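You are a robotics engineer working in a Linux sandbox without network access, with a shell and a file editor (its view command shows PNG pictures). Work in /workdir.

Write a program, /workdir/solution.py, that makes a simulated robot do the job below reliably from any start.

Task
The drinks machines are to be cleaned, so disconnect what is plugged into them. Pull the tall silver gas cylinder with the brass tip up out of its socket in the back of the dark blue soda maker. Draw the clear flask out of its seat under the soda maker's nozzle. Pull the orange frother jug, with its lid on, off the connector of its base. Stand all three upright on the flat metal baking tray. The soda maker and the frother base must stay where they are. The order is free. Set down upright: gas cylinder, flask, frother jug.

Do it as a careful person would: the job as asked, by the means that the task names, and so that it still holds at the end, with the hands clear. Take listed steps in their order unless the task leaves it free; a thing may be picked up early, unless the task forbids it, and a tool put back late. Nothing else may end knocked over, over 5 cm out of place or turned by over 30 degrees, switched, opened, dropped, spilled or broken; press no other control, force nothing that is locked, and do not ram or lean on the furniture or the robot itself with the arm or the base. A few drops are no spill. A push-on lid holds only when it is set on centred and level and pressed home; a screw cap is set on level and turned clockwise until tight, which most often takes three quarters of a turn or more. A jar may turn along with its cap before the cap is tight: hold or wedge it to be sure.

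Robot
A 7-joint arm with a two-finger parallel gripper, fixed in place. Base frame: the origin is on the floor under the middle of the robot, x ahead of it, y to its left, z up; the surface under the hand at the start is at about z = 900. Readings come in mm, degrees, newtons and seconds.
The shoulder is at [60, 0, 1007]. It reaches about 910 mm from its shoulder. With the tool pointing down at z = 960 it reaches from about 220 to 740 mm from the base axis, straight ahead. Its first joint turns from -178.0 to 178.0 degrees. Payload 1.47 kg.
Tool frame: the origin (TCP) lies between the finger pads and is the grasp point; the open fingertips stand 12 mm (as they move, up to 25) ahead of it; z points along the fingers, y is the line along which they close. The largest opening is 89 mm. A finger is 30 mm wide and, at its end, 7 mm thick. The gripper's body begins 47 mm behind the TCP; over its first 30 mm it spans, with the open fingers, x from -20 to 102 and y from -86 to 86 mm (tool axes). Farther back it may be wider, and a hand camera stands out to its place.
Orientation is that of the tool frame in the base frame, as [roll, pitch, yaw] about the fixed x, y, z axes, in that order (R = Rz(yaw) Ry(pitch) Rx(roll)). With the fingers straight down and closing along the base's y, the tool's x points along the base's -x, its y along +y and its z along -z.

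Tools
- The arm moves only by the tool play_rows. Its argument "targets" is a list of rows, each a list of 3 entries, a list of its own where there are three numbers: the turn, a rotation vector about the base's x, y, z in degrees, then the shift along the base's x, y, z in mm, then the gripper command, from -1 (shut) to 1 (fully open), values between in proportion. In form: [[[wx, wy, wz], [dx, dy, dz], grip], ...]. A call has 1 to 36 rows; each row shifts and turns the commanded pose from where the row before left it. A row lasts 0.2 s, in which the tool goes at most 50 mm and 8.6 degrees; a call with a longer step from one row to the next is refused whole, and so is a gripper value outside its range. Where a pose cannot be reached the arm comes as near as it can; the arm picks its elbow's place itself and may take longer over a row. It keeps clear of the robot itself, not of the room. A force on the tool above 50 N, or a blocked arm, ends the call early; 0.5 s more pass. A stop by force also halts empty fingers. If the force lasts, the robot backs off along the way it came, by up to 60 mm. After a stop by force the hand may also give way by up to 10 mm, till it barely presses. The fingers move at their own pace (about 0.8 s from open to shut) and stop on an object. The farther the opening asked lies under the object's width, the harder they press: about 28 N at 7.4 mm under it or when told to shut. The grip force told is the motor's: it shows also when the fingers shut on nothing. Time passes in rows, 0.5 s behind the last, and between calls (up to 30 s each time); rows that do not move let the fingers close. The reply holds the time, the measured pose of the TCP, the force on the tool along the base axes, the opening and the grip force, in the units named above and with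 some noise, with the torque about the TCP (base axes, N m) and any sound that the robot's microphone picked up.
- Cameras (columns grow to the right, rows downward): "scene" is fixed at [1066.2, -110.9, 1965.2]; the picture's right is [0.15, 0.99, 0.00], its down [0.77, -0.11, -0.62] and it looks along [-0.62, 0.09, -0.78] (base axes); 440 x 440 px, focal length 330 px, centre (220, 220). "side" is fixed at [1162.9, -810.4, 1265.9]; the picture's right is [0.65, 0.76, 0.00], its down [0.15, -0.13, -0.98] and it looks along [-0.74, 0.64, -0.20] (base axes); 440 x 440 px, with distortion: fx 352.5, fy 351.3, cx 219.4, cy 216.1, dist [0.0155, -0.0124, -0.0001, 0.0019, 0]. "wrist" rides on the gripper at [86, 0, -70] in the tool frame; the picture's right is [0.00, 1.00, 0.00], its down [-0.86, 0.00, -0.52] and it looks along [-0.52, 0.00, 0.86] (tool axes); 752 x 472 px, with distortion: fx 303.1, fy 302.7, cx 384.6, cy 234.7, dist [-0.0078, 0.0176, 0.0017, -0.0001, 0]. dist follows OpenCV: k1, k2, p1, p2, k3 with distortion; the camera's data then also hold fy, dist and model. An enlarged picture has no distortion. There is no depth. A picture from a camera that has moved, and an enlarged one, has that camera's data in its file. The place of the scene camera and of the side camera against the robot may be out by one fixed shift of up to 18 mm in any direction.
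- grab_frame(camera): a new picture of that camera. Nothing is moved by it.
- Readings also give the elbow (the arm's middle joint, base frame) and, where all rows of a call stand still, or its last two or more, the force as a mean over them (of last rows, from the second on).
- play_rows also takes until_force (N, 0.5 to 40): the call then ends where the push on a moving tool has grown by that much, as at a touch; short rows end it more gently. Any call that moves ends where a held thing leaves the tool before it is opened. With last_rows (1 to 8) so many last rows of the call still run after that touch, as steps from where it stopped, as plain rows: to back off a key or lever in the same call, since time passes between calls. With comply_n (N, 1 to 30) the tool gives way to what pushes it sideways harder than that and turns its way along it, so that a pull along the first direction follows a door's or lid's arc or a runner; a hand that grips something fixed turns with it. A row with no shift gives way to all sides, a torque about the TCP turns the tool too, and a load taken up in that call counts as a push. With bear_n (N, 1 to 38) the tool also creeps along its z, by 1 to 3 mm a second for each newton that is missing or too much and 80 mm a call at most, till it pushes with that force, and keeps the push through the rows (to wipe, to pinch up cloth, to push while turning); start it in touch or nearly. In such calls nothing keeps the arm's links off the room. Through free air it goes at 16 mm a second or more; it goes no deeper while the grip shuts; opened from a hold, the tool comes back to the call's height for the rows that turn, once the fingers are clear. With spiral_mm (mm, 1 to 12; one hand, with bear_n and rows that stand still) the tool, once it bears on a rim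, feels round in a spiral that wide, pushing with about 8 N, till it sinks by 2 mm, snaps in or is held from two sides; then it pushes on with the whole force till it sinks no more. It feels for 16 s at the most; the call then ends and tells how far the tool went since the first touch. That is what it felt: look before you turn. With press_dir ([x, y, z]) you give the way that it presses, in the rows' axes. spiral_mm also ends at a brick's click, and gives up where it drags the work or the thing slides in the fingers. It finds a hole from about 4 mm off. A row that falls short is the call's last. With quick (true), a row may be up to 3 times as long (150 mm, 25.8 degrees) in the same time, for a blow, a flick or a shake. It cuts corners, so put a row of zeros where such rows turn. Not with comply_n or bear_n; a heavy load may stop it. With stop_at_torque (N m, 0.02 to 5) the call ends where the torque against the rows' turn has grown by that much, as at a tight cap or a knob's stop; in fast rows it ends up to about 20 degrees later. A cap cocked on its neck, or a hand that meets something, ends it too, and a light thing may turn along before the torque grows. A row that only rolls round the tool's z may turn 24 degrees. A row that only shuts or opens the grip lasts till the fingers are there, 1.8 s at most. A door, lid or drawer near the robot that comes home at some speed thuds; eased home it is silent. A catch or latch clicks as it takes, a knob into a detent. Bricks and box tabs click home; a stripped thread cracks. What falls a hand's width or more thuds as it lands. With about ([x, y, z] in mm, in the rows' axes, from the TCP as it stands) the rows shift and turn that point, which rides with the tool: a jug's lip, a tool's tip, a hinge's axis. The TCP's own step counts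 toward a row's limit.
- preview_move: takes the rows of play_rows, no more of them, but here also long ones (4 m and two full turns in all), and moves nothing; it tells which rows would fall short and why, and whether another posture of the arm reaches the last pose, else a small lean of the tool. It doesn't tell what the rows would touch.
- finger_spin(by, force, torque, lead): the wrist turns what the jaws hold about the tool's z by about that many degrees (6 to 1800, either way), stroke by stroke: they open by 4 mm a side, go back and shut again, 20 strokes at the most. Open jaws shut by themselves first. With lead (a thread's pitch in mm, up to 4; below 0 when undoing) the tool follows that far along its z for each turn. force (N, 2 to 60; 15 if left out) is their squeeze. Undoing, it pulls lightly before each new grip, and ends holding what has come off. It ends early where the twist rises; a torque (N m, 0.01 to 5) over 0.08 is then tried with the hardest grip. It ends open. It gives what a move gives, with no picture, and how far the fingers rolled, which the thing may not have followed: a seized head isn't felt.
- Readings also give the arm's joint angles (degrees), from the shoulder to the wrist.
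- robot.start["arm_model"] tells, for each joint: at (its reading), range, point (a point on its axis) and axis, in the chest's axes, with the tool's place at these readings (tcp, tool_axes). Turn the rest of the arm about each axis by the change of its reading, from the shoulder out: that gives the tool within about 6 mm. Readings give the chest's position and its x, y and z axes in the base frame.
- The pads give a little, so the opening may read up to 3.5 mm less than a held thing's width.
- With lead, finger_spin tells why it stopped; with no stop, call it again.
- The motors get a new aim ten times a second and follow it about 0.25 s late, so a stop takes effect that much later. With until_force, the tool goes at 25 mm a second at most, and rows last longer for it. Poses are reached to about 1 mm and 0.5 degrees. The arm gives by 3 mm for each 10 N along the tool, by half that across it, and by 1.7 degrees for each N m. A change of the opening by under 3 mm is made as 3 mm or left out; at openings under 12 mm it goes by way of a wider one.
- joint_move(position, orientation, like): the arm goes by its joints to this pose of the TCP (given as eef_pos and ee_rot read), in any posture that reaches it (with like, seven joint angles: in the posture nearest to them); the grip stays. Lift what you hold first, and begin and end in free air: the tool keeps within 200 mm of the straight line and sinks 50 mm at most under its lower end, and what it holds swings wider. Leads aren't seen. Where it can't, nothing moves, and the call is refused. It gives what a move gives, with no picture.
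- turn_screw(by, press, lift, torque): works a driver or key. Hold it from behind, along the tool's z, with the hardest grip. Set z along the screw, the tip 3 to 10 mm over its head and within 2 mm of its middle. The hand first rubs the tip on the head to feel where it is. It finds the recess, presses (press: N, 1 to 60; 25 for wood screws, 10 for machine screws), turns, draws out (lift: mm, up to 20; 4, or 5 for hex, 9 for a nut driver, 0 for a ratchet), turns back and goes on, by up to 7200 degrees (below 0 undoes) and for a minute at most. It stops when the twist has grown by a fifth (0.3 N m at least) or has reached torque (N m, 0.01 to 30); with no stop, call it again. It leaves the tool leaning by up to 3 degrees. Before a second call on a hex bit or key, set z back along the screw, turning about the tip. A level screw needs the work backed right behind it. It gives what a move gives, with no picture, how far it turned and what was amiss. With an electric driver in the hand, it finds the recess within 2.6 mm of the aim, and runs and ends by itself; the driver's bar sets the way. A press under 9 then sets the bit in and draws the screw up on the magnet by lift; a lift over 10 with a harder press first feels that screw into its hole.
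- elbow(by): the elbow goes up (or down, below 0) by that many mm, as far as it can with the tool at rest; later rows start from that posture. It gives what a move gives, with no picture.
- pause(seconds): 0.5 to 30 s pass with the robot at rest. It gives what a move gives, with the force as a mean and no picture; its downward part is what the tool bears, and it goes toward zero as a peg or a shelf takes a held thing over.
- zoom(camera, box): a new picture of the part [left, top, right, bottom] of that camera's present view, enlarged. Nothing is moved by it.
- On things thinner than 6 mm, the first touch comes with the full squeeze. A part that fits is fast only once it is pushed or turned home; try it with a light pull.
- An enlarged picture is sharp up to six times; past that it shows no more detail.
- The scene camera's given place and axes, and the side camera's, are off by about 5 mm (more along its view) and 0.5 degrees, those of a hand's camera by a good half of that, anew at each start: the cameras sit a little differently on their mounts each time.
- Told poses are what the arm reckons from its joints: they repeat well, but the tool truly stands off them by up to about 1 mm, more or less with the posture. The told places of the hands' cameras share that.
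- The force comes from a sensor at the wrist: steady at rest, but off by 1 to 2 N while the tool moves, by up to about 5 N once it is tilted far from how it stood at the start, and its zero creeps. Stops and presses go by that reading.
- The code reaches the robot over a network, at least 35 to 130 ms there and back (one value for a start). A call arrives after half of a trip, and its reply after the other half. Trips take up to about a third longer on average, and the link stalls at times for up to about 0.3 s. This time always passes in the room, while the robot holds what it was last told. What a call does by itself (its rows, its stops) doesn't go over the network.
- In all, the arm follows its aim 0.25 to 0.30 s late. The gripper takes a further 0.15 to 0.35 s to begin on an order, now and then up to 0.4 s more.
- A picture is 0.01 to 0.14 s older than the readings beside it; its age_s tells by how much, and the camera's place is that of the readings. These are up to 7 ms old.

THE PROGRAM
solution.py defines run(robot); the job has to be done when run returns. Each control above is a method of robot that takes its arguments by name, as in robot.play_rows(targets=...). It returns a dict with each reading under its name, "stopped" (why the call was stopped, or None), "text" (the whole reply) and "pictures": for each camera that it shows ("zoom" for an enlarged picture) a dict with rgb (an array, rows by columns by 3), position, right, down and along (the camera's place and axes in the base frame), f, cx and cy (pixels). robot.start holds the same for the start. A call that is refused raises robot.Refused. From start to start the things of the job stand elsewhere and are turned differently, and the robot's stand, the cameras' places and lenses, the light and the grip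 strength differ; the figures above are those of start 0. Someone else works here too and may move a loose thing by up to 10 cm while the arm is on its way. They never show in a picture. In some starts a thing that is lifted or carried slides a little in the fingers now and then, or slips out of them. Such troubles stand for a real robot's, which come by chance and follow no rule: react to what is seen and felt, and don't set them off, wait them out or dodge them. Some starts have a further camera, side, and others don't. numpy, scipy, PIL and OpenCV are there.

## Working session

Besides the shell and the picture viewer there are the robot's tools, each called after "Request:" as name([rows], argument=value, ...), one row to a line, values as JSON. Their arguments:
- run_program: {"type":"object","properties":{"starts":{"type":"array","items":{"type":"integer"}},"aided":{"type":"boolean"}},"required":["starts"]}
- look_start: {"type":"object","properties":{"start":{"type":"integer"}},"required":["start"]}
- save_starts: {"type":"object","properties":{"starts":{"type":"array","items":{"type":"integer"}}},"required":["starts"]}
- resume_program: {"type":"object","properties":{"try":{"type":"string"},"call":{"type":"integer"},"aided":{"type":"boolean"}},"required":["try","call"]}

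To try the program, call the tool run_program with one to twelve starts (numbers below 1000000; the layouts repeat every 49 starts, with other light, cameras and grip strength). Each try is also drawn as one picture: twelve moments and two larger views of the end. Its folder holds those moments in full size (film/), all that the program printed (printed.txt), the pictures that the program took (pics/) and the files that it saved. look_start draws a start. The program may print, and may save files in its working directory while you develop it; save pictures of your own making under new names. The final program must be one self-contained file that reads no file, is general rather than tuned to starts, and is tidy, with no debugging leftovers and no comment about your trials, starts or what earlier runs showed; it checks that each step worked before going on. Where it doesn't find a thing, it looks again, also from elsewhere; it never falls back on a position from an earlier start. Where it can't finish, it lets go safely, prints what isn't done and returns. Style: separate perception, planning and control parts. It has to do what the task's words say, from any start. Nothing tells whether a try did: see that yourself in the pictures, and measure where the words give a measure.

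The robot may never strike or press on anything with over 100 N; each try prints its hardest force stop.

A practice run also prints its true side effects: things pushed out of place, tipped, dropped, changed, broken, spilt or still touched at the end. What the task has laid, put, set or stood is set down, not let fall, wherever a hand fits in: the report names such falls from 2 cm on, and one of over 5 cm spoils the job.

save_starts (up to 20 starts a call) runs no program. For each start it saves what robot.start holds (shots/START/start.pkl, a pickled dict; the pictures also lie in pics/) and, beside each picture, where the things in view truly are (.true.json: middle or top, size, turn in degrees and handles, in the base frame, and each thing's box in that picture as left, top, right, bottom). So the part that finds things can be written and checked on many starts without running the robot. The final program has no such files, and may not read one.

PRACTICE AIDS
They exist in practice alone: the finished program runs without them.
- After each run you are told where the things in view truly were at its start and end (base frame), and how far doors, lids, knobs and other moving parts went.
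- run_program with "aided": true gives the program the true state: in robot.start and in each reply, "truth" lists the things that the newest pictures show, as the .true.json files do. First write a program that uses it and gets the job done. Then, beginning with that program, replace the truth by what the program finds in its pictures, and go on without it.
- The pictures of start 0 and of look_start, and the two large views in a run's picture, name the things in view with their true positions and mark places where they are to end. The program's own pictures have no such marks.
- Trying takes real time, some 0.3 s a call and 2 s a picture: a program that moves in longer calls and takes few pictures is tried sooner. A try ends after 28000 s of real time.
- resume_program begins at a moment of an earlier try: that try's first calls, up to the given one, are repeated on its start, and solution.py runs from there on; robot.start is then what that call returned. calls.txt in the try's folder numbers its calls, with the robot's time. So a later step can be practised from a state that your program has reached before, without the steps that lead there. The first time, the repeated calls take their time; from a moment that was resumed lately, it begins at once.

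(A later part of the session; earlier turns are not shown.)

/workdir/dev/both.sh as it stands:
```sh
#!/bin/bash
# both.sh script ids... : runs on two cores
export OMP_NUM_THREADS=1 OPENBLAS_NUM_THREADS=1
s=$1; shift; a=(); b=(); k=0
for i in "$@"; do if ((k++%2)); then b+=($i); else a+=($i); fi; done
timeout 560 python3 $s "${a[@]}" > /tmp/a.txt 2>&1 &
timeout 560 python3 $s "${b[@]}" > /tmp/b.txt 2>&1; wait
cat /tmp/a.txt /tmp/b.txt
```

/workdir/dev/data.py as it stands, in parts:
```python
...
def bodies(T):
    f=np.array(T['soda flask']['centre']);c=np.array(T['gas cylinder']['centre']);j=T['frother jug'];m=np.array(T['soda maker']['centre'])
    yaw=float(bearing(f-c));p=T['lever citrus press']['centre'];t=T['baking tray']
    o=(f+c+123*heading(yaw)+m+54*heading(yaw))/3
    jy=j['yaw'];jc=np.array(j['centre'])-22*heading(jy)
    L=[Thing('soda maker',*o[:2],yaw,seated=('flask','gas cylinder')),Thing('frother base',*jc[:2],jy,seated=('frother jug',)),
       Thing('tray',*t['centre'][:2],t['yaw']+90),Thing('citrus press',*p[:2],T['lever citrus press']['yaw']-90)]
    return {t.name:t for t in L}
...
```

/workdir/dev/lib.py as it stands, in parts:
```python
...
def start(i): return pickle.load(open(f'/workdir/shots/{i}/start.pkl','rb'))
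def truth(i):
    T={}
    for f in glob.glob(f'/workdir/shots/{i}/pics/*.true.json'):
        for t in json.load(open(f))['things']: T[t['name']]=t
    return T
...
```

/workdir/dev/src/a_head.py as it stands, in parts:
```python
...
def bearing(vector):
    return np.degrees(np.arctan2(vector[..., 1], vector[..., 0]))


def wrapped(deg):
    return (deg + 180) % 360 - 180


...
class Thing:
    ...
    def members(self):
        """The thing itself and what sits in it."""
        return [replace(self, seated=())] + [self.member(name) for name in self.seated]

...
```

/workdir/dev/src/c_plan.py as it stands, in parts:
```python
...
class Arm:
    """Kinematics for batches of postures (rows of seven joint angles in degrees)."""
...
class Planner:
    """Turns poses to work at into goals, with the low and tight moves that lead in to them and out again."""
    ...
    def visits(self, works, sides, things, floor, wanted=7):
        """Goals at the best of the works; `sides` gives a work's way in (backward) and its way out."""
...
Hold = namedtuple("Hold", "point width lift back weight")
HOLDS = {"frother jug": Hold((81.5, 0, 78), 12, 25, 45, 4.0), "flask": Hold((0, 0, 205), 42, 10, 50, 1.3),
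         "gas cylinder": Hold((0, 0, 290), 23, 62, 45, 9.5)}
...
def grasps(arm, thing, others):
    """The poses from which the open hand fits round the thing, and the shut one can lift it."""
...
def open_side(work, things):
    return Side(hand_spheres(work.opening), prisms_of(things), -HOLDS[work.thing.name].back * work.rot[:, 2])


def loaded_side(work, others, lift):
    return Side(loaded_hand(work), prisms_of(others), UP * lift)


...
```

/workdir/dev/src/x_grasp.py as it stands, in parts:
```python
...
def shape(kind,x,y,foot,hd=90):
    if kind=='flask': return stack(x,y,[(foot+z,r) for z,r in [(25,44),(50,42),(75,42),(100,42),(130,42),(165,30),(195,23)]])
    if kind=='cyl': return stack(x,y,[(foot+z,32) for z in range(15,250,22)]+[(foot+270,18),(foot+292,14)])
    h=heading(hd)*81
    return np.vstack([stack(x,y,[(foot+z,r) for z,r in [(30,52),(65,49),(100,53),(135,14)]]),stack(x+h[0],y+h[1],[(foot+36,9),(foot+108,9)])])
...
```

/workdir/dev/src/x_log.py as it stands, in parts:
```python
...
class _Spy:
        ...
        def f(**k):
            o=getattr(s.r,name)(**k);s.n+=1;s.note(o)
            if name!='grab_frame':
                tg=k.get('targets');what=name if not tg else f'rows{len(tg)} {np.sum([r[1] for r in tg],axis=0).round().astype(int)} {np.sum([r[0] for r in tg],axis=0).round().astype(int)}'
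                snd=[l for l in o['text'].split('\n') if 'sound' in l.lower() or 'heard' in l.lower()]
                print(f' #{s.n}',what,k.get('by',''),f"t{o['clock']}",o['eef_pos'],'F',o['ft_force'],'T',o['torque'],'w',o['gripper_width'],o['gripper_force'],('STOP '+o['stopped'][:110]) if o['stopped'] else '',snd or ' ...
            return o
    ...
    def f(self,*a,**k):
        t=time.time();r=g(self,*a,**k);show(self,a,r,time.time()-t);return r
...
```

View /workdir/runs/017_start0/film.png

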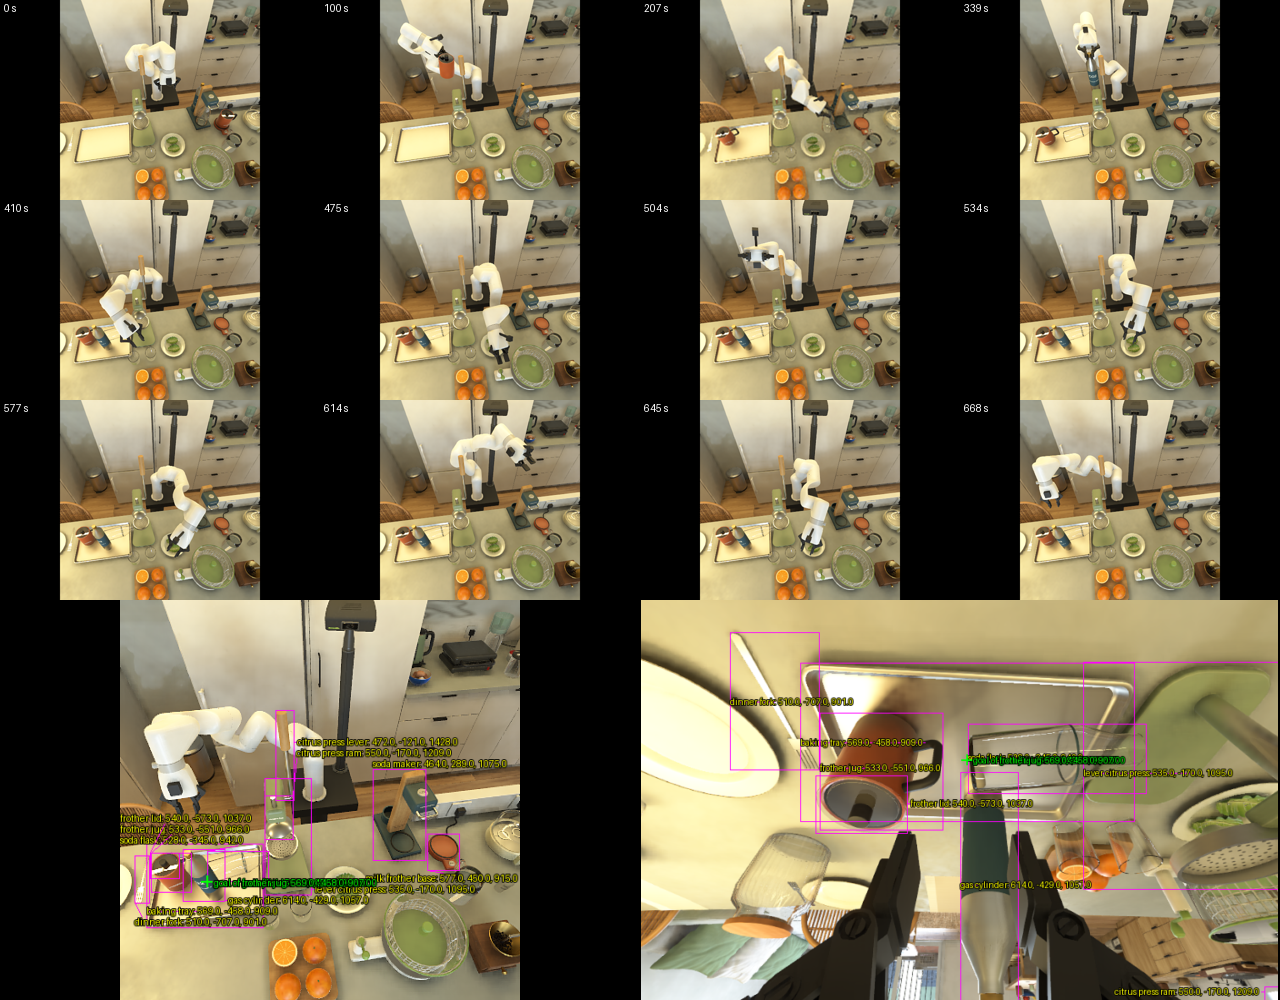

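```bash
cd /workdir && for d in 014_start2 014_start26 014_start49 015_start2; do echo == $d; grep -h -E "^SLIP" runs/$d/printed.txt | cut -c1-150; done; sed -n 330,700p runs/017_start0/printed.txt | grep -v -E "TRUTH|see " | cut -c1-160 | head -30
```

```text
== 014_start2
SLIP frother jug 21.5 [ 27. -58. -23.] tilt 0 yaw 106 w 12.5 27.6 F 1.6 T [ 0.17  0.05 -0.03]
SLIP frother jug 23.6 [ 28. -57. -25.] tilt 5 yaw 106 w 12.2 28.1 F -2.3 T [0.33 0.17 0.  ]
SLIP frother jug 26.8 [ 28. -58. -25.] tilt 5 yaw 106 w 12.2 28.5 F -2.6 T [ 0.29  0.11 -0.04]
SLIP frother jug 39.6 [ 29. -57. -25.] tilt 5 yaw 106 w 12.2 28.1 F -2.5 T [ 0.29  0.15 -0.04]
SLIP frother jug 44.1 [ 28. -57. -26.] tilt 5 yaw 106 w 12.2 28.5 F -2.6 T [ 0.17  0.22 -0.13]
SLIP frother jug 49.2 [ 33. -55. -32.] tilt 16 yaw 112 w 12.2 28.0 F -2.6 T [ 0.25  0.17 -0.08]
SLIP frother jug 55.7 [ 36. -54. -34.] tilt 18 yaw 115 w 12.2 27.9 F -2.5 T [0.36 0.18 0.06]
SLIP frother jug 59.7 [ 35. -55. -35.] tilt 18 yaw 115 w 12.2 27.8 F -2.2 T [ 0.29  0.13 -0.01]
SLIP soda flask 145.1 [  7.  -0. -99.] tilt 0 yaw -160 w 43.5 27.3 F 1.5 T [ 0.01  0.26 -0.01]
SLIP soda flask 146.5 [  8.  -1. -99.] tilt 1 yaw -160 w 43.5 27.8 F -8.4 T [-0.08 -0.07  0.11]
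SLIP soda flask 150.4 [  8.  -0. -99.] tilt 1 yaw -160 w 43.5 27.5 F -9.3 T [-0.01  0.11  0.16]
SLIP soda flask 154.7 [-29.   2. -92.] tilt 25 yaw -158 w 43.5 27.4 F -28.0 T [1.07 0.96 0.09]
SLIP soda flask 171.2 [-53. -25. -68.] tilt 46 yaw -162 w 43.5 27.9 F -21.6 T [0.54 0.17 0.12]
== 014_start26
SLIP frother jug 37.9 [ 23. -59. -23.] tilt 1 yaw 100 w 12.0 28.2 F 0.0 T [ 0.08 -0.06 -0.05]
SLIP frother jug 40.1 [ 23. -59. -22.] tilt 1 yaw 100 w 12.0 27.4 F -4.1 T [0.3  0.11 0.01]
SLIP frother jug 41.5 [ 23. -58. -23.] tilt 1 yaw 100 w 12.0 27.7 F -3.8 T [ 0.27  0.14 -0.01]
SLIP frother jug 44.4 [ 23. -59. -23.] tilt 1 yaw 101 w 12.0 28.1 F -3.7 T [ 0.26  0.16 -0.05]
SLIP frother jug 63.1 [ 24. -58. -27.] tilt 7 yaw 102 w 12.0 27.7 F -3.7 T [ 0.27  0.13 -0.03]
SLIP frother jug 66.2 [ 25. -58. -26.] tilt 7 yaw 103 w 12.0 27.9 F -3.6 T [ 0.25  0.19 -0.05]
SLIP frother jug 76.0 [ 25. -58. -26.] tilt 7 yaw 102 w 12.0 27.7 F -4.0 T [ 0.27  0.09 -0.01]
SLIP frother jug 82.4 [ 25. -58. -27.] tilt 7 yaw 102 w 12.0 27.4 F -3.8 T [0.29 0.1  0.  ]
SLIP frother jug 85.7 [ 25. -58. -26.] tilt 7 yaw 102 w 12.0 28.4 F -3.8 T [0.29 0.12 0.  ]
SLIP soda flask 124.8 [  7.   0. -98.] tilt 0 yaw -50 w 43.5 27.3 F 0.1 T [-0.01  0.   -0.08]
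SLIP soda flask 126.3 [  7.  -0. -98.] tilt 0 yaw -50 w 43.5 27.9 F -1.0 T [-0.02  0.03 -0.1 ]
SLIP soda flask 129.9 [  7.   0. -99.] tilt 0 yaw -50 w 43.5 27.3 F -1.2 T [-0.02  0.01 -0.07]
SLIP soda flask 133.1 [  7.   0. -99.] tilt 0 yaw -50 w 43.5 28.0 F -1.2 T [-0.01  0.01 -0.09]
SLIP soda flask 144.5 [  7.   1. -99.] tilt 1 yaw -50 w 43.5 27.7 F -0.8 T [-0.01  0.06 -0.05]
SLIP soda flask 148.9 [  7.   0. -98.] tilt 1 yaw -50 w 43.5 27.4 F -0.5 T [-0.01  0.12 -0.09]
SLIP soda flask 152.2 [  7.   2. -98.] tilt 1 yaw -49 w 43.5 27.9 F -0.9 T [-0.    0.04 -0.05]
SLIP soda flask 156.3 [  6.   1. -98.] tilt 1 yaw -49 w 43.5 28.5 F -0.7 T [ 0.    0.08 -0.06]
SLIP gas cylinder 197.2 [   6.    0. -138.] tilt 0 yaw 50 w 23.6 28.1 F 0.3 T [0.03 0.04 0.02]
SLIP gas cylinder 200.9 [   6.   -0. -139.] tilt 0 yaw 50 w 23.6 28.2 F -9.0 T [0.02 0.11 0.06]
SLIP gas cylinder 203.3 [   5.   -0. -140.] tilt 0 yaw 50 w 23.6 27.6 F -9.3 T [-0.    0.06  0.02]
SLIP gas cylinder 215.0 [   5.   -0. -139.] tilt 0 yaw 49 w 23.6 27.5 F -9.3 T [ 0.01  0.06 -0.02]
SLIP gas cylinder 219.6 [   6.   -1. -140.] tilt 0 yaw 46 w 23.2 28.1 F -8.9 T [0.   0.11 0.  ]
SLIP gas cylinder 222.0 [   6.    0. -140.] tilt 0 yaw 46 w 23.2 28.2 F -8.7 T [-0.01  0.15  0.04]
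SLIP gas cylinder 228.4 [   6.    1. -140.] tilt 0 yaw 46 w 23.2 27.7 F -9.0 T [0.02 0.12 0.06]
SLIP gas cylinder 234.2 [   6.   -0. -147.] tilt 0 yaw 45 w 23.2 28.1 F -8.8 T [ 0.01  0.14 -0.02]
SLIP gas cylinder 235.4 [   7.   -1. -147.] tilt 0 yaw 45 w 23.2 28.1 F -9.3 T [0.01 0.08 0.02]
SLIP gas cylinder 238.7 [   6.   -1. -147.] tilt 0 yaw 45 w 23.2 27.9 F -9.0 T [0.02 0.12 0.05]
== 014_start49
SLIP frother jug 26.5 [ 27. -57. -24.] tilt 1 yaw 106 w 12.8 28.2 F -0.1 T [ 0.21  0.   -0.01]
SLIP frother jug 28.6 [ 28. -57. -24.] tilt 1 yaw 107 w 12.1 27.9 F -3.6 T [0.3  0.14 0.02]
SLIP frother jug 30.9 [ 29. -57. -24.] tilt 1 yaw 107 w 12.1 27.9 F -3.6 T [ 0.3   0.16 -0.01]
SLIP frother jug 33.6 [ 28. -57. -23.] tilt 1 yaw 107 w 12.1 27.7 F -3.7 T [ 0.22  0.14 -0.1 ]
SLIP frother jug 47.8 [ 29. -58. -23.] tilt 1 yaw 107 w 12.1 28.0 F -3.6 T [ 0.28  0.15 -0.03]
SLIP frother jug 51.4 [ 27. -57. -24.] tilt 2 yaw 107 w 12.1 27.5 F -4.2 T [ 0.27  0.1  -0.03]
SLIP frother jug 57.2 [ 28. -57. -24.] tilt 2 yaw 106 w 12.1 27.8 F -4.3 T [ 0.25  0.07 -0.04]
SLIP frother jug 60.0 [ 28. -57. -23.] tilt 2 yaw 106 w 12.1 27.9 F -4.1 T [0.29 0.1  0.  ]
SLIP frother jug 65.3 [ 29. -57. -22.] tilt 2 yaw 107 w 12.1 27.5 F -4.1 T [ 0.28  0.08 -0.02]
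SLIP frother jug 69.7 [ 28. -57. -23.] tilt 2 yaw 107 w 12.1 27.7 F -4.2 T [ 0.27  0.12 -0.03]
SLIP soda flask 131.3 [  7.   0. -99.] tilt 0 yaw -10 w 43.2 27.6 F 0.4 T [ 0.04  0.05 -0.02]
SLIP soda flask 132.9 [  7.   0. -99.] tilt 0 yaw -10 w 43.2 27.9 F -1.3 T [ 0.02 -0.01 -0.06]
SLIP soda flask 139.1 [  7.  -1. -99.] tilt 1 yaw -10 w 43.2 27.7 F -1.4 T [ 0.01 -0.    0.01]
SLIP soda flask 143.5 [  7.   1. -99.] tilt 0 yaw -10 w 43.2 28.2 F -1.1 T [0.02 0.04 0.03]
SLIP soda flask 156.6 [  7.  -0. -99.] tilt 0 yaw -10 w 43.2 27.4 F -1.3 T [ 0.    0.01 -0.04]
SLIP soda flask 163.8 [  7.  -1. -99.] tilt 1 yaw -9 w 43.2 27.7 F -0.8 T [-0.    0.07  0.  ]
SLIP soda flask 167.9 [   7.   -1. -100.] tilt 1 yaw -10 w 43.2 27.5 F -0.8 T [-0.    0.08 -0.03]
SLIP gas cylinder 209.5 [   6.    0. -139.] tilt 0 yaw 76 w 23.6 27.4 F 0.9 T [0.02 0.08 0.  ]
SLIP gas cylinder 213.3 [   6.    0. -139.] tilt 0 yaw 75 w 23.6 28.1 F -9.1 T [-0.    0.1  -0.03]
SLIP gas cylinder 217.1 [   7.    0. -139.] tilt 0 yaw 75 w 23.6 27.6 F -9.4 T [-0.01  0.06 -0.03]
SLIP gas cylinder 238.6 [   7.   -1. -139.] tilt 0 yaw 76 w 23.6 28.3 F -9.1 T [0.02 0.1  0.02]
SLIP gas cylinder 240.4 [   7.    1. -140.] tilt 0 yaw 76 w 23.6 27.6 F -9.3 T [0.03 0.09 0.07]
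SLIP gas cylinder 244.4 [   7.    0. -140.] tilt 0 yaw 77 w 23.6 28.9 F -9.1 T [0.01 0.1  0.01]
SLIP gas cylinder 248.8 [   5.   -0. -140.] tilt 0 yaw 78 w 23.6 28.1 F -9.8 T [ 0.02 -0.    0.03]
SLIP gas cylinder 251.6 [   6.    1. -140.] tilt 0 yaw 78 w 23.2 28.0 F -9.8 T [-0.01 -0.03  0.02]
SLIP gas cylinder 256.3 [   7.   -0. -140.] tilt 0 yaw 79 w 23.2 28.1 F -9.8 T [ 0.03  0.1  -0.02]
SLIP gas cylinder 264.9 [   6.   -1. -140.] tilt 0 yaw 79 w 23.2 27.8 F -8.9 T [0.03 0.1  0.01]
SLIP gas cylinder 271.8 [   6.    1. -141.] tilt 0 yaw 80 w 23.2 27.5 F -9.1 T [-0.    0.09 -0.03]
SLIP gas cylinder 274.7 [   6.    0. -142.] tilt 0 yaw 80 w 23.2 28.7 F -8.9 T [ 0.    0.14 -0.03]
== 015_start2
== lower [950s]
   HELD [   9.    0. -141.] tilt 2 yaw 83
 #137 pause  t377.3 [600.6, -422.7, 1235.3] F [-0.8, 0.4, -8.7] T [0.08, 0.11, -0.01] w 23.6 28.1  
   HELD [   9.    0. -178.] tilt 2 yaw 83
 #138 rows22 [  0   0 -48] [0 0 0]  t381.6 [600.7, -422.9, 1198.5] F [-0.7, 0.3, -7.1] T [-0.01, -0.09, 0.02] w 23.6 27.6 STOP stopped in row 18: the force on t
   HELD [   9.    0. -142.] tilt 2 yaw 83
 #139 rows2 [ 0  0 -1] [0 0 0]  t382.6 [600.8, -423.2, 1198.5] F [-0.5, 0.3, -5.4] T [0.07, 0.05, 0.0] w 23.6 27.9  
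   HELD [   9.    1. -142.] tilt 2 yaw 83
 #140 pause  t383.8 [600.8, -423.1, 1198.5] F [-0.7, 0.3, -4.5] T [0.05, -0.02, 0.02] w 23.6 27.3  
   HELD [   9.    1. -142.] tilt 2 yaw 83
 #141 rows2 [ 0  0 -1] [0 0 0]  t384.8 [601.0, -422.2, 1198.3] F [-0.2, 0.2, -2.5] T [-0.02, -0.15, 0.03] w 23.6 28.0  
   HELD [   9.   -0. -141.] tilt 2 yaw 83
 #142 pause  t385.9 [600.7, -422.7, 1198.3] F [-0.4, 0.0, -0.4] T [0.03, 0.01, 0.03] w 23.6 28.3  
   HELD [   9.    0. -141.] tilt 2 yaw 83
 #143 rows2 [ 0  0 -1] [0 0 0]  t387.0 [600.9, -422.5, 1198.3] F [-0.4, 0.0, 2.0] T [-0.01, 0.02, 0.02] w 23.6 28.3  
   HELD [   9.   -0. -141.] tilt 2 yaw 83
 #144 pause  t388.1 [600.8, -422.5, 1198.3] F [-0.3, 0.3, 3.0] T [0.01, 0.04, -0.01] w 23.6 28.2  
   HELD [   9.   -0. -141.] tilt 2 yaw 83
   HELD [   9.   -0. -141.] tilt 2 yaw 83
   HELD [  13.   -0. -141.] tilt 1 yaw 83
 #147 rows3 [0 0 0] [0 0 0]  t392.9 [601.2, -422.8, 1197.4] F [-1.2, 0.8, 0.4] T [0.0, -0.02, -0.04] w 44.0 0.0  
 #148 rows5 [-38  20  16] [0 0 0]  t395.5 [564.1, -402.1, 1211.4] F [-1.1, 0.5, 0.1] T [0.0, -0.05, 0.0] w 44.0 0.0  
 #149 rows2 [-1  0  2] [0 0 0]  t396.6 [562.6, -403.4, 1213.7] F [-1.1, 0.5, 0.5] T [0.01, 0.0, -0.02] w 44.0 0.1  
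 #150 rows2 [1 1 0] [0 0 0]  t397.6 [564.0, -402.2, 1213.8] F [-1.0, 0.5, 0.2] T [0.0, -0.04, -0.01] w 44.0 0.0  
== inspect flask [1029s]
  PLAN 4 goals mem  5s
 #153 rows6 [ 50  30 105] [14  4 18]  t404.4 [615.3, -372.1, 1318.8] F [-1.2, 0.4, 0.4] T [-0.02, -0.06, -0.05] w 44.0 0.1  
 #156 elbow 31.21181751398831 t406.7 [614.8, -373.0, 1318.1] F [-0.8, 0.3, 0.4] T [0.01, -0.01, -0.03] w 44.0 0.0  
 #157 rows12 [ 126  183 -101] [-13   6  47]  t409.8 [740.4, -189.4, 1217.6] F [-0.4, 0.1, -0.1] T [0.02, -0.07, -0.04] w 44.0 0.1  
== inspect flask [1069s]
```

```bash
cd /workdir && tail -c 3000 runs/017_start0/printed.txt | head -c 300; ls runs/017_start0/pics/*wrist.png | tr '\n' ' ' | sed 's#runs/017_start0/pics/##g'; python3 - <<'EOF'
import cv2,numpy as np,glob
F=sorted(glob.glob('/workdir/runs/017_start0/pics/*wrist.png'))
ims=[cv2.imread(f) for f in F if f.split('/')[-1][:3] in ('064','067','073','094')]
cv2.imwrite('/workdir/dev/m1.png',np.vstack([np.hstack(ims[:2]),np.hstack(ims[2:4])]))
EOF
```

```text
71.6] F [-0.3, 0.3, 0.6] T [-0.02, 0.0, -0.01] w 44.0 0.0  
   see scene tray,ress,aker, jug,nder | tray 1.3/-0.1/d0 ress 0.7/-0.3/d0 aker 0.5/-0.3/d0  jug 1.2/0.6/d1 lask 430.2/0.0/d37 nder 0.8/0.2/d4 h0.81
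   see wrist tray,ress, jug,nder | tray 1.4/-0.1/d0 ress 0.7/-0.3/d0 aker 0.5/-0.3/d0  jug 1000_wrist.png 004_wrist.png 008_wrist.png 013_wrist.png 016_wrist.png 021_wrist.png 024_wrist.png 027_wrist.png 037_wrist.png 041_wrist.png 045_wrist.png 049_wrist.png 058_wrist.png 065_wrist.png 070_wrist.png 073_wrist.png 076_wrist.png 079_wrist.png 082_wrist.png 085_wrist.png 096_wrist.png 099_wrist.png 102_wrist.png 109_wrist.png 112_wrist.png 115_wrist.png 118_wrist.png 121_wrist.png 126_wrist.png 129_wrist.png 132_wrist.png 142_wrist.png 145_wrist.png 151_wrist.png 154_wrist.png 164_wrist.png 170_wrist.png 173_wrist.png 177_wrist.png 180_wrist.png 183_wrist.png 186_wrist.png 189_wrist.png 193_wrist.png 196_wrist.png 199_wrist.png 202_wrist.png 205_wrist.png 208_wrist.png 211_wrist.png 214_wrist.png 217_wrist.png 220_wrist.png 223_wrist.png 226_wrist.png 229_wrist.png 232_wrist.png 235_wrist.png 238_wrist.png 242_wrist.png 245_wrist.png 248_wrist.png 251_wrist.png 254_wrist.png 257_wrist.png 260_wrist.png 263_wrist.png 267_wrist.png 270_wrist.png 273_wrist.png 276_wrist.png 279_wrist.png 283_wrist.png Traceback (most recent call last):
  File "<stdin>", line 4, in <module>
    return _nx.concatenate(arrs, 1, dtype=dtype, casting=casting)
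           ~~~~~~~~~~~~~~~^^^^^^^^^^^^^^^^^^^^^^^^^^^^^^^^^^^^^^^
ValueError: need at least one array to concatenate
```

View /workdir/dev/m1.png

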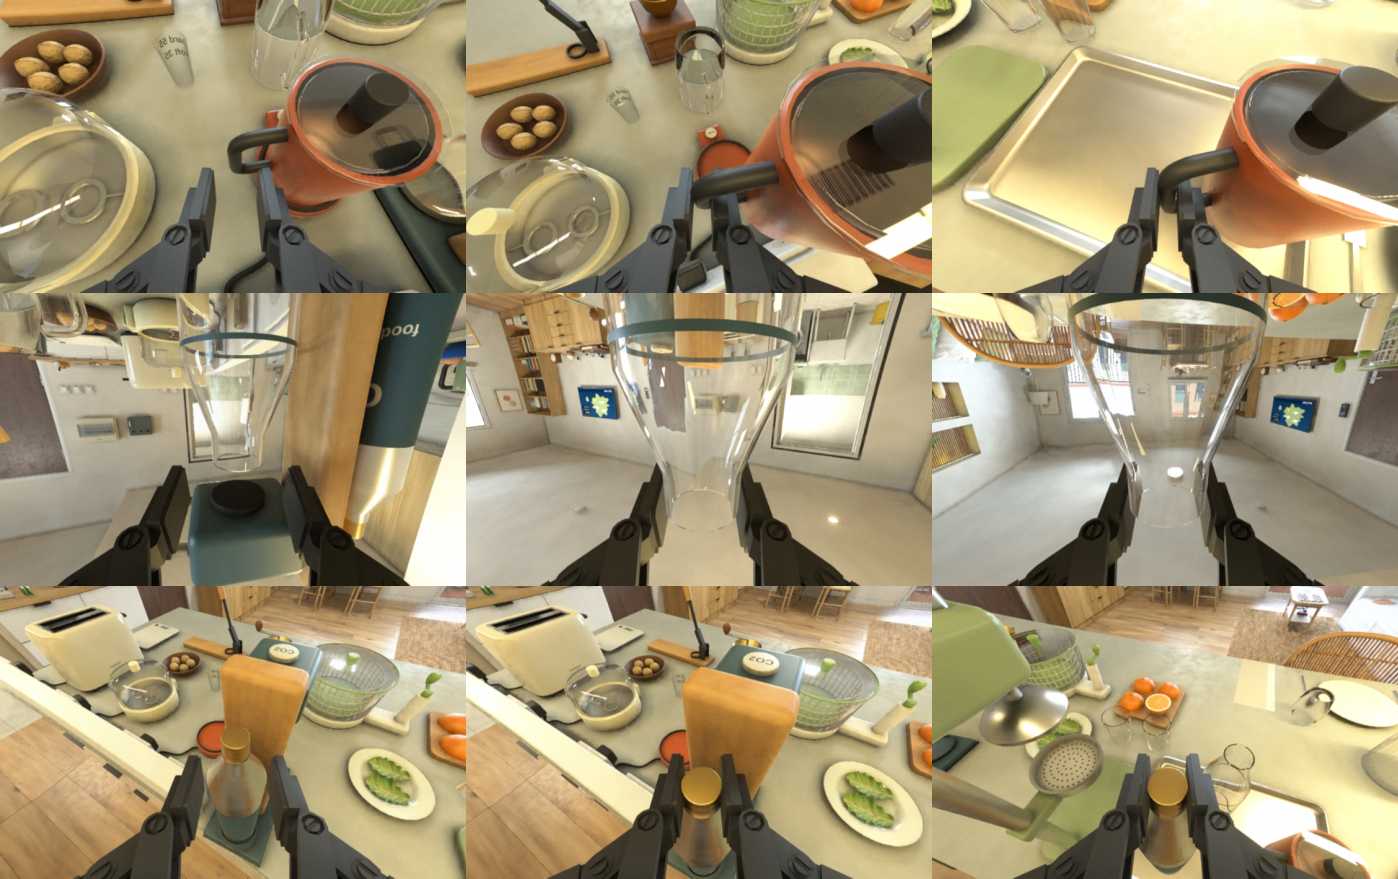

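```bash
cd /workdir && cat > dev/mw.py <<'EOF'
import cv2,numpy as np,glob,sys
d=sys.argv[1];ims=[]
for k in sys.argv[2:]:
    im=cv2.imread(glob.glob(f'/workdir/runs/{d}/pics/{k}*.png')[0]);ims.append(cv2.resize(im,(752,472)) if im.shape[1]==752 else cv2.copyMakeBorder(im,0,32,0,312,0))
if len(ims)%2: ims.append(0*ims[0])
cv2.imwrite('/workdir/dev/m1.png',np.vstack([np.hstack(ims[i:i+2]) for i in range(0,len(ims),2)]))
EOF
python3 dev/mw.py 017_start0 070 073 099 102; grep END runs/017_start0/printed.txt | cut -c1-20
```

```text
END 1951s           
```

View /workdir/dev/m1.png

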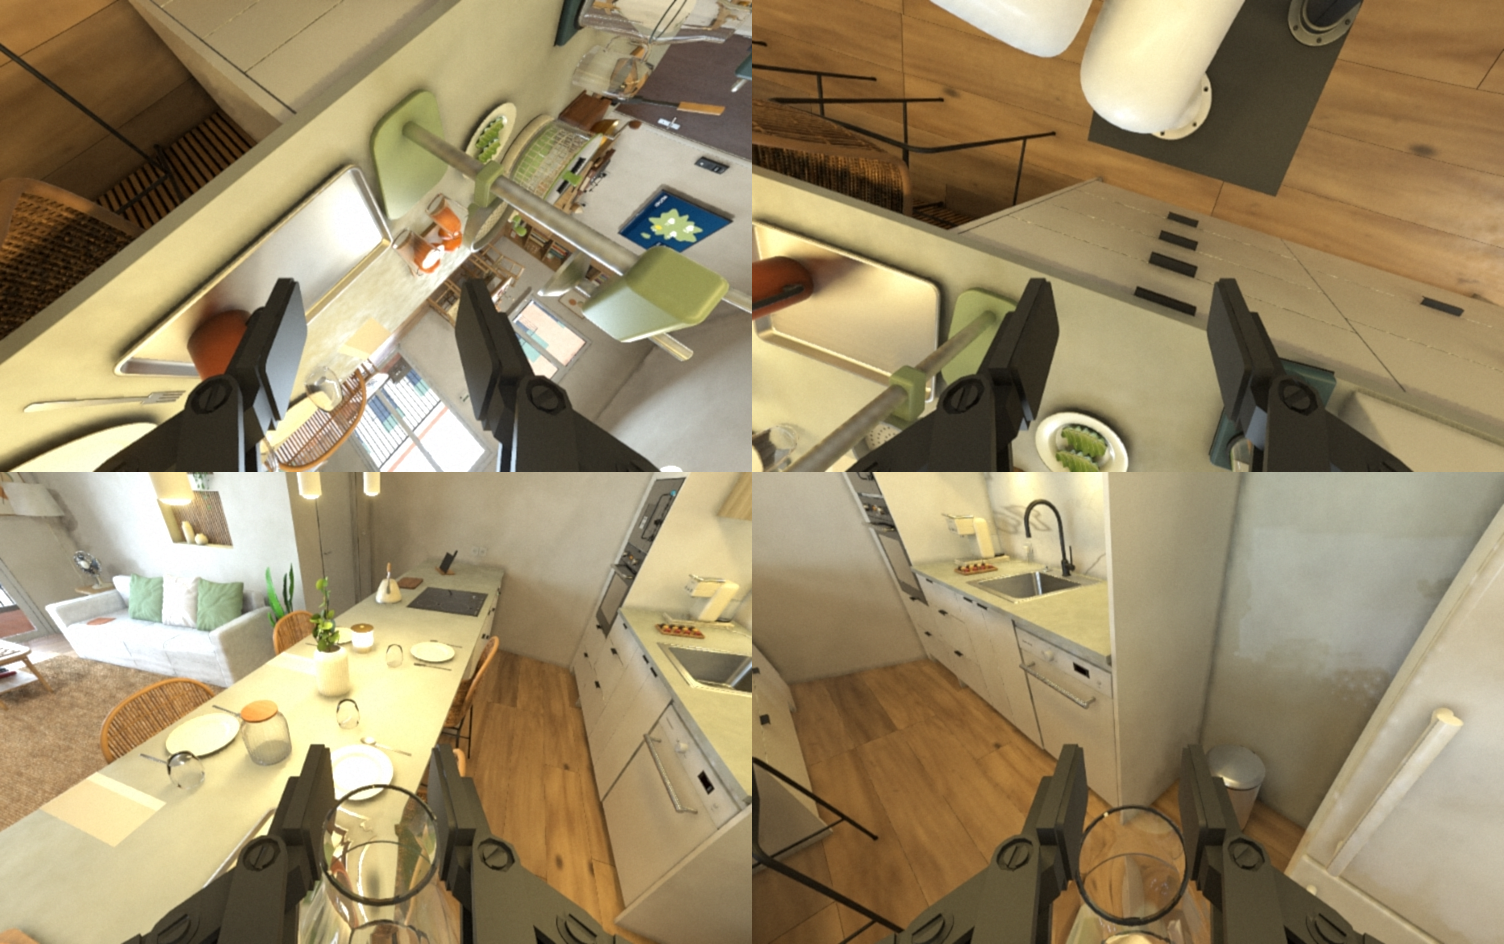

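```bash
cd /workdir && python3 dev/mw.py 017_start0 076 079 109 115
```

```text
(no output)
```

View /workdir/dev/m1.png

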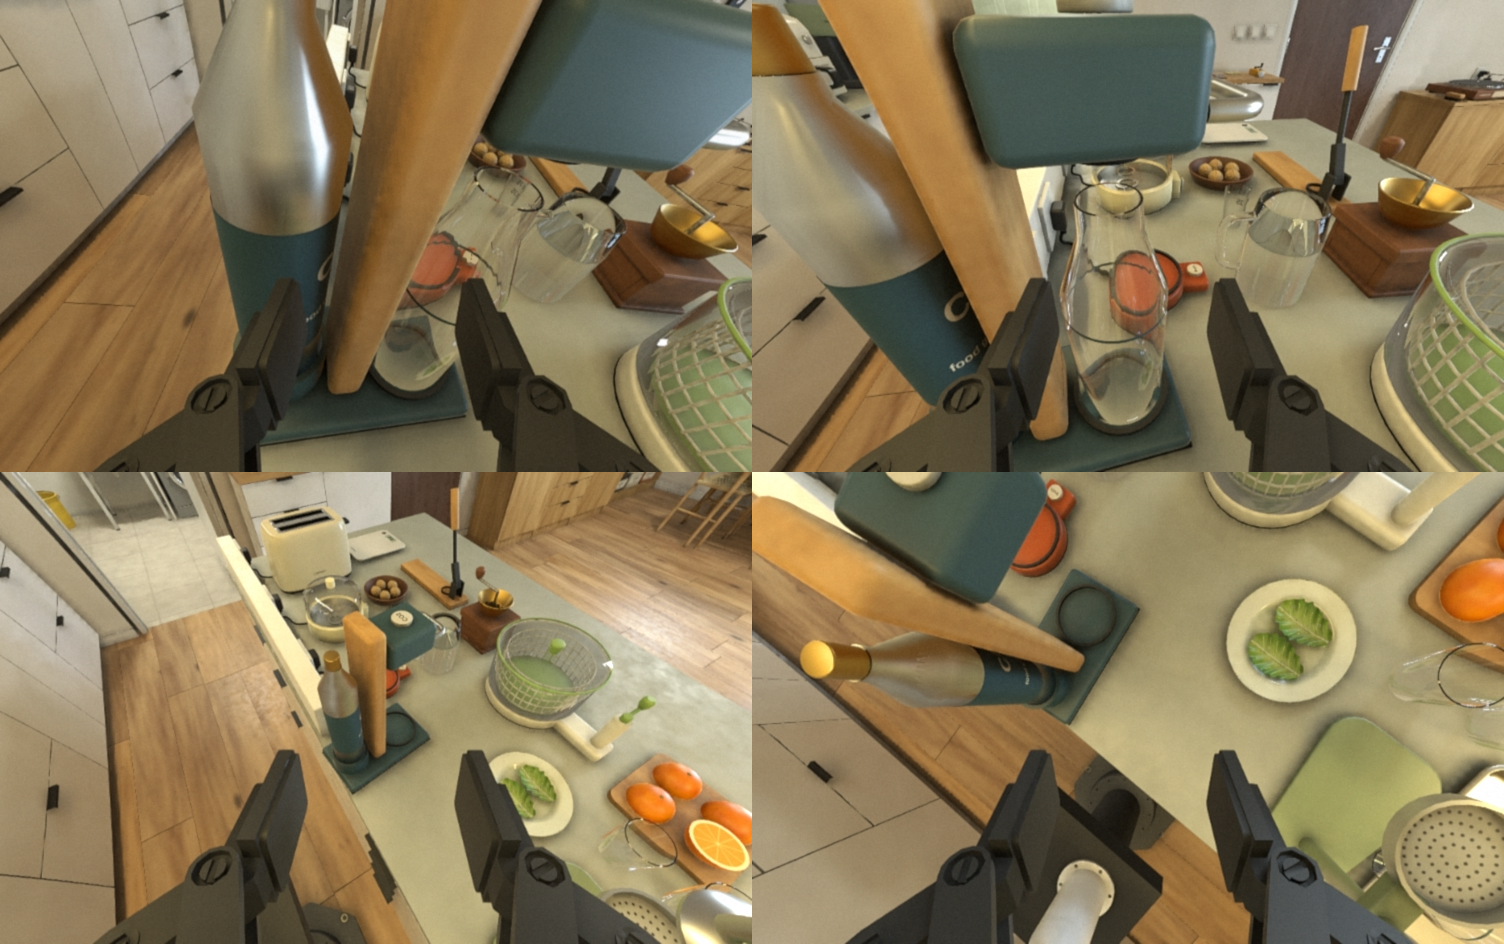

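```bash
cd /workdir && cat > dev/feas2.py <<'EOF'
exec(open('/workdir/dev/data.py').read())
import time
def styles(thing,z):
    if thing.name=='flask':
        return [(thing.yaw+around,pitch,up,ahead,88.5,0) for around in range(0,360,5) for up,ps in ((True,(-5,0,5,10,15)),(False,(10,15,20))) for pitch in ps for ahead in (4,8)]
    return [(thing.yaw+around,pitch,up,ahead,76,0) for around in range(0,360,5) for up,ps in ((True,(-10,0,10,20,30)),(False,(0,10,20,30))) for pitch in ps for ahead in (4,8)]
for i in map(int,sys.argv[1:]):
    st=lib.start(i);arm=Arm(st);B=bodies(lib.truth(i));rng=np.random.default_rng(0);P=Planner(arm,rng)
    M={m.name:m for n,b in B.items() for m in b.members() if n!='tray'};M.pop('frother jug');o=f'{i:2d} {M["flask"].x:.0f},{M["flask"].y:.0f},{M["flask"].yaw:.0f} '
    for name,z,w in (('flask',110,79),('gas cylinder',195,60)):
        HOLDS[name]=Hold((0,0,z),w,HOLDS[name].lift,62,1)
        grasp_styles=lambda t:styles(t,z)
        others=[v for k,v in M.items() if k!=name];t=time.time()
        works=grasps(arm,M[name],others);things=others+[M[name]]
        goals=P.visits(works,lambda w:(open_side(w,things),loaded_side(w,others,HOLDS[name].lift)),others,112)
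        g=min(goals,key=lambda g:g.cost+g.leg_cost) if goals else None
        o+=f'| {name[-4:]} works {len(works)} goals {len(goals)} '+(f'rel{wrapped(bearing(g.work.rot[:,2])-M[name].yaw):.0f} p{np.degrees(np.arcsin(-g.work.rot[2,2])):.0f}{"" if g.work.rot[2,0]>0 else "dn"} c{g.work.cost:.0f} {g.cost+g.leg_cost:.0f}' if g else '')+f' {time.time()-t:.0f}s '
        M.pop(name)
    print(o,flush=True)
EOF
dev/both.sh dev/feas2.py $(seq 0 22) $(seq 24 29) | sort -n
```

```text
 0 518,295,7 | lask works 80 goals 9 rel125 p15dn c81 210 10s | nder works 312 goals 30 rel10 p20 c36 605 3s 
 1 355,112,-102 | lask works 358 goals 14 rel-180 p20dn c81 183 4s | nder works 270 goals 15 rel30 p10 c36 609 2s 
 2 458,66,-1 | lask works 286 goals 10 rel-115 p20dn c81 227 4s | nder works 312 goals 16 rel-25 p20 c36 645 3s 
 3 524,328,-9 | lask works 118 goals 0  16s | nder works 312 goals 23 rel-15 p30 c36 604 3s 
 4 521,298,-167 | lask works 358 goals 21 rel130 p20dn c81 176 4s | nder works 0 goals 0  0s 
 5 414,342,-174 | lask works 358 goals 15 rel170 p20dn c81 175 4s | nder works 3 goals 0  2s 
 6 413,283,-175 | lask works 358 goals 15 rel155 p20dn c81 187 3s | nder works 9 goals 0  3s 
 7 322,208,-94 | lask works 358 goals 9 rel165 p20dn c81 188 10s | nder works 176 goals 12 rel35 p20dn c51 669 5s 
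 8 580,259,-1 | lask works 68 goals 0  8s | nder works 312 goals 21 rel-25 p20 c36 612 2s 
 9 336,262,178 | lask works 358 goals 10 rel175 p15dn c81 198 7s | nder works 113 goals 11 rel-40 p-0dn c48 739 8s 
10 611,323,-26 | lask works 105 goals 1 rel120 p20dn c81 400 14s | nder works 299 goals 39 rel-15 p10dn c36 595 3s 
11 488,294,-10 | lask works 144 goals 5 rel135 p20dn c81 197 27s | nder works 312 goals 15 rel-25 p-0dn c34 611 4s 
12 391,287,174 | lask works 358 goals 10 rel165 p20dn c81 190 4s | nder works 65 goals 0  12s 
13 565,268,-30 | lask works 144 goals 0  21s | nder works 312 goals 29 rel0 p20dn c36 586 2s 
14 370,288,86 | lask works 242 goals 13 rel-145 p20dn c81 184 4s | nder works 312 goals 21 rel-10 p10dn c36 628 3s 
15 372,297,102 | lask works 267 goals 14 rel-120 p20dn c81 179 2s | nder works 282 goals 0  2s 
16 412,288,105 | lask works 258 goals 17 rel-155 p15dn c81 168 3s | nder works 312 goals 12 rel-40 p-0dn c48 683 3s 
17 487,271,-15 | lask works 164 goals 0  23s | nder works 312 goals 27 rel-15 p-0dn c34 604 4s 
18 420,315,108 | lask works 240 goals 15 rel-115 p20dn c81 174 6s | nder works 312 goals 29 rel-35 p10dn c36 627 8s 
19 309,297,119 | lask works 358 goals 14 rel-155 p15dn c81 184 11s | nder works 312 goals 10 rel30 p20dn c58 656 5s 
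20 532,336,-7 | lask works 105 goals 9 rel115 p20dn c81 208 8s | nder works 312 goals 29 rel-25 p20dn c36 589 5s 
21 348,334,79 | lask works 194 goals 13 rel-120 p20dn c81 208 4s | nder works 312 goals 19 rel-10 p20 c36 641 3s 
22 370,119,99 | lask works 358 goals 20 rel-140 p20dn c81 184 5s | nder works 13 goals 0  5s 
24 489,344,170 | lask works 353 goals 24 rel175 p20dn c81 177 3s | nder works 5 goals 0  0s 
25 434,153,73 | lask works 310 goals 16 rel-120 p20dn c81 171 4s | nder works 172 goals 16 rel-15 p20dn c36 608 3s 
26 415,177,-80 | lask works 358 goals 8 rel125 p20dn c81 204 2s | nder works 229 goals 25 rel20 p20dn c36 598 3s 
27 334,244,89 | lask works 358 goals 13 rel-140 p20dn c81 186 3s | nder works 312 goals 20 rel-20 p20dn c36 634 3s 
28 300,344,175 | lask works 358 goals 8 rel160 p10dn c81 198 3s | nder works 135 goals 8 rel-35 p10dn c36 675 2s 
29 471,271,9 | lask works 114 goals 0  19s | nder works 312 goals 18 rel-10 p20 c36 613 3s 
```

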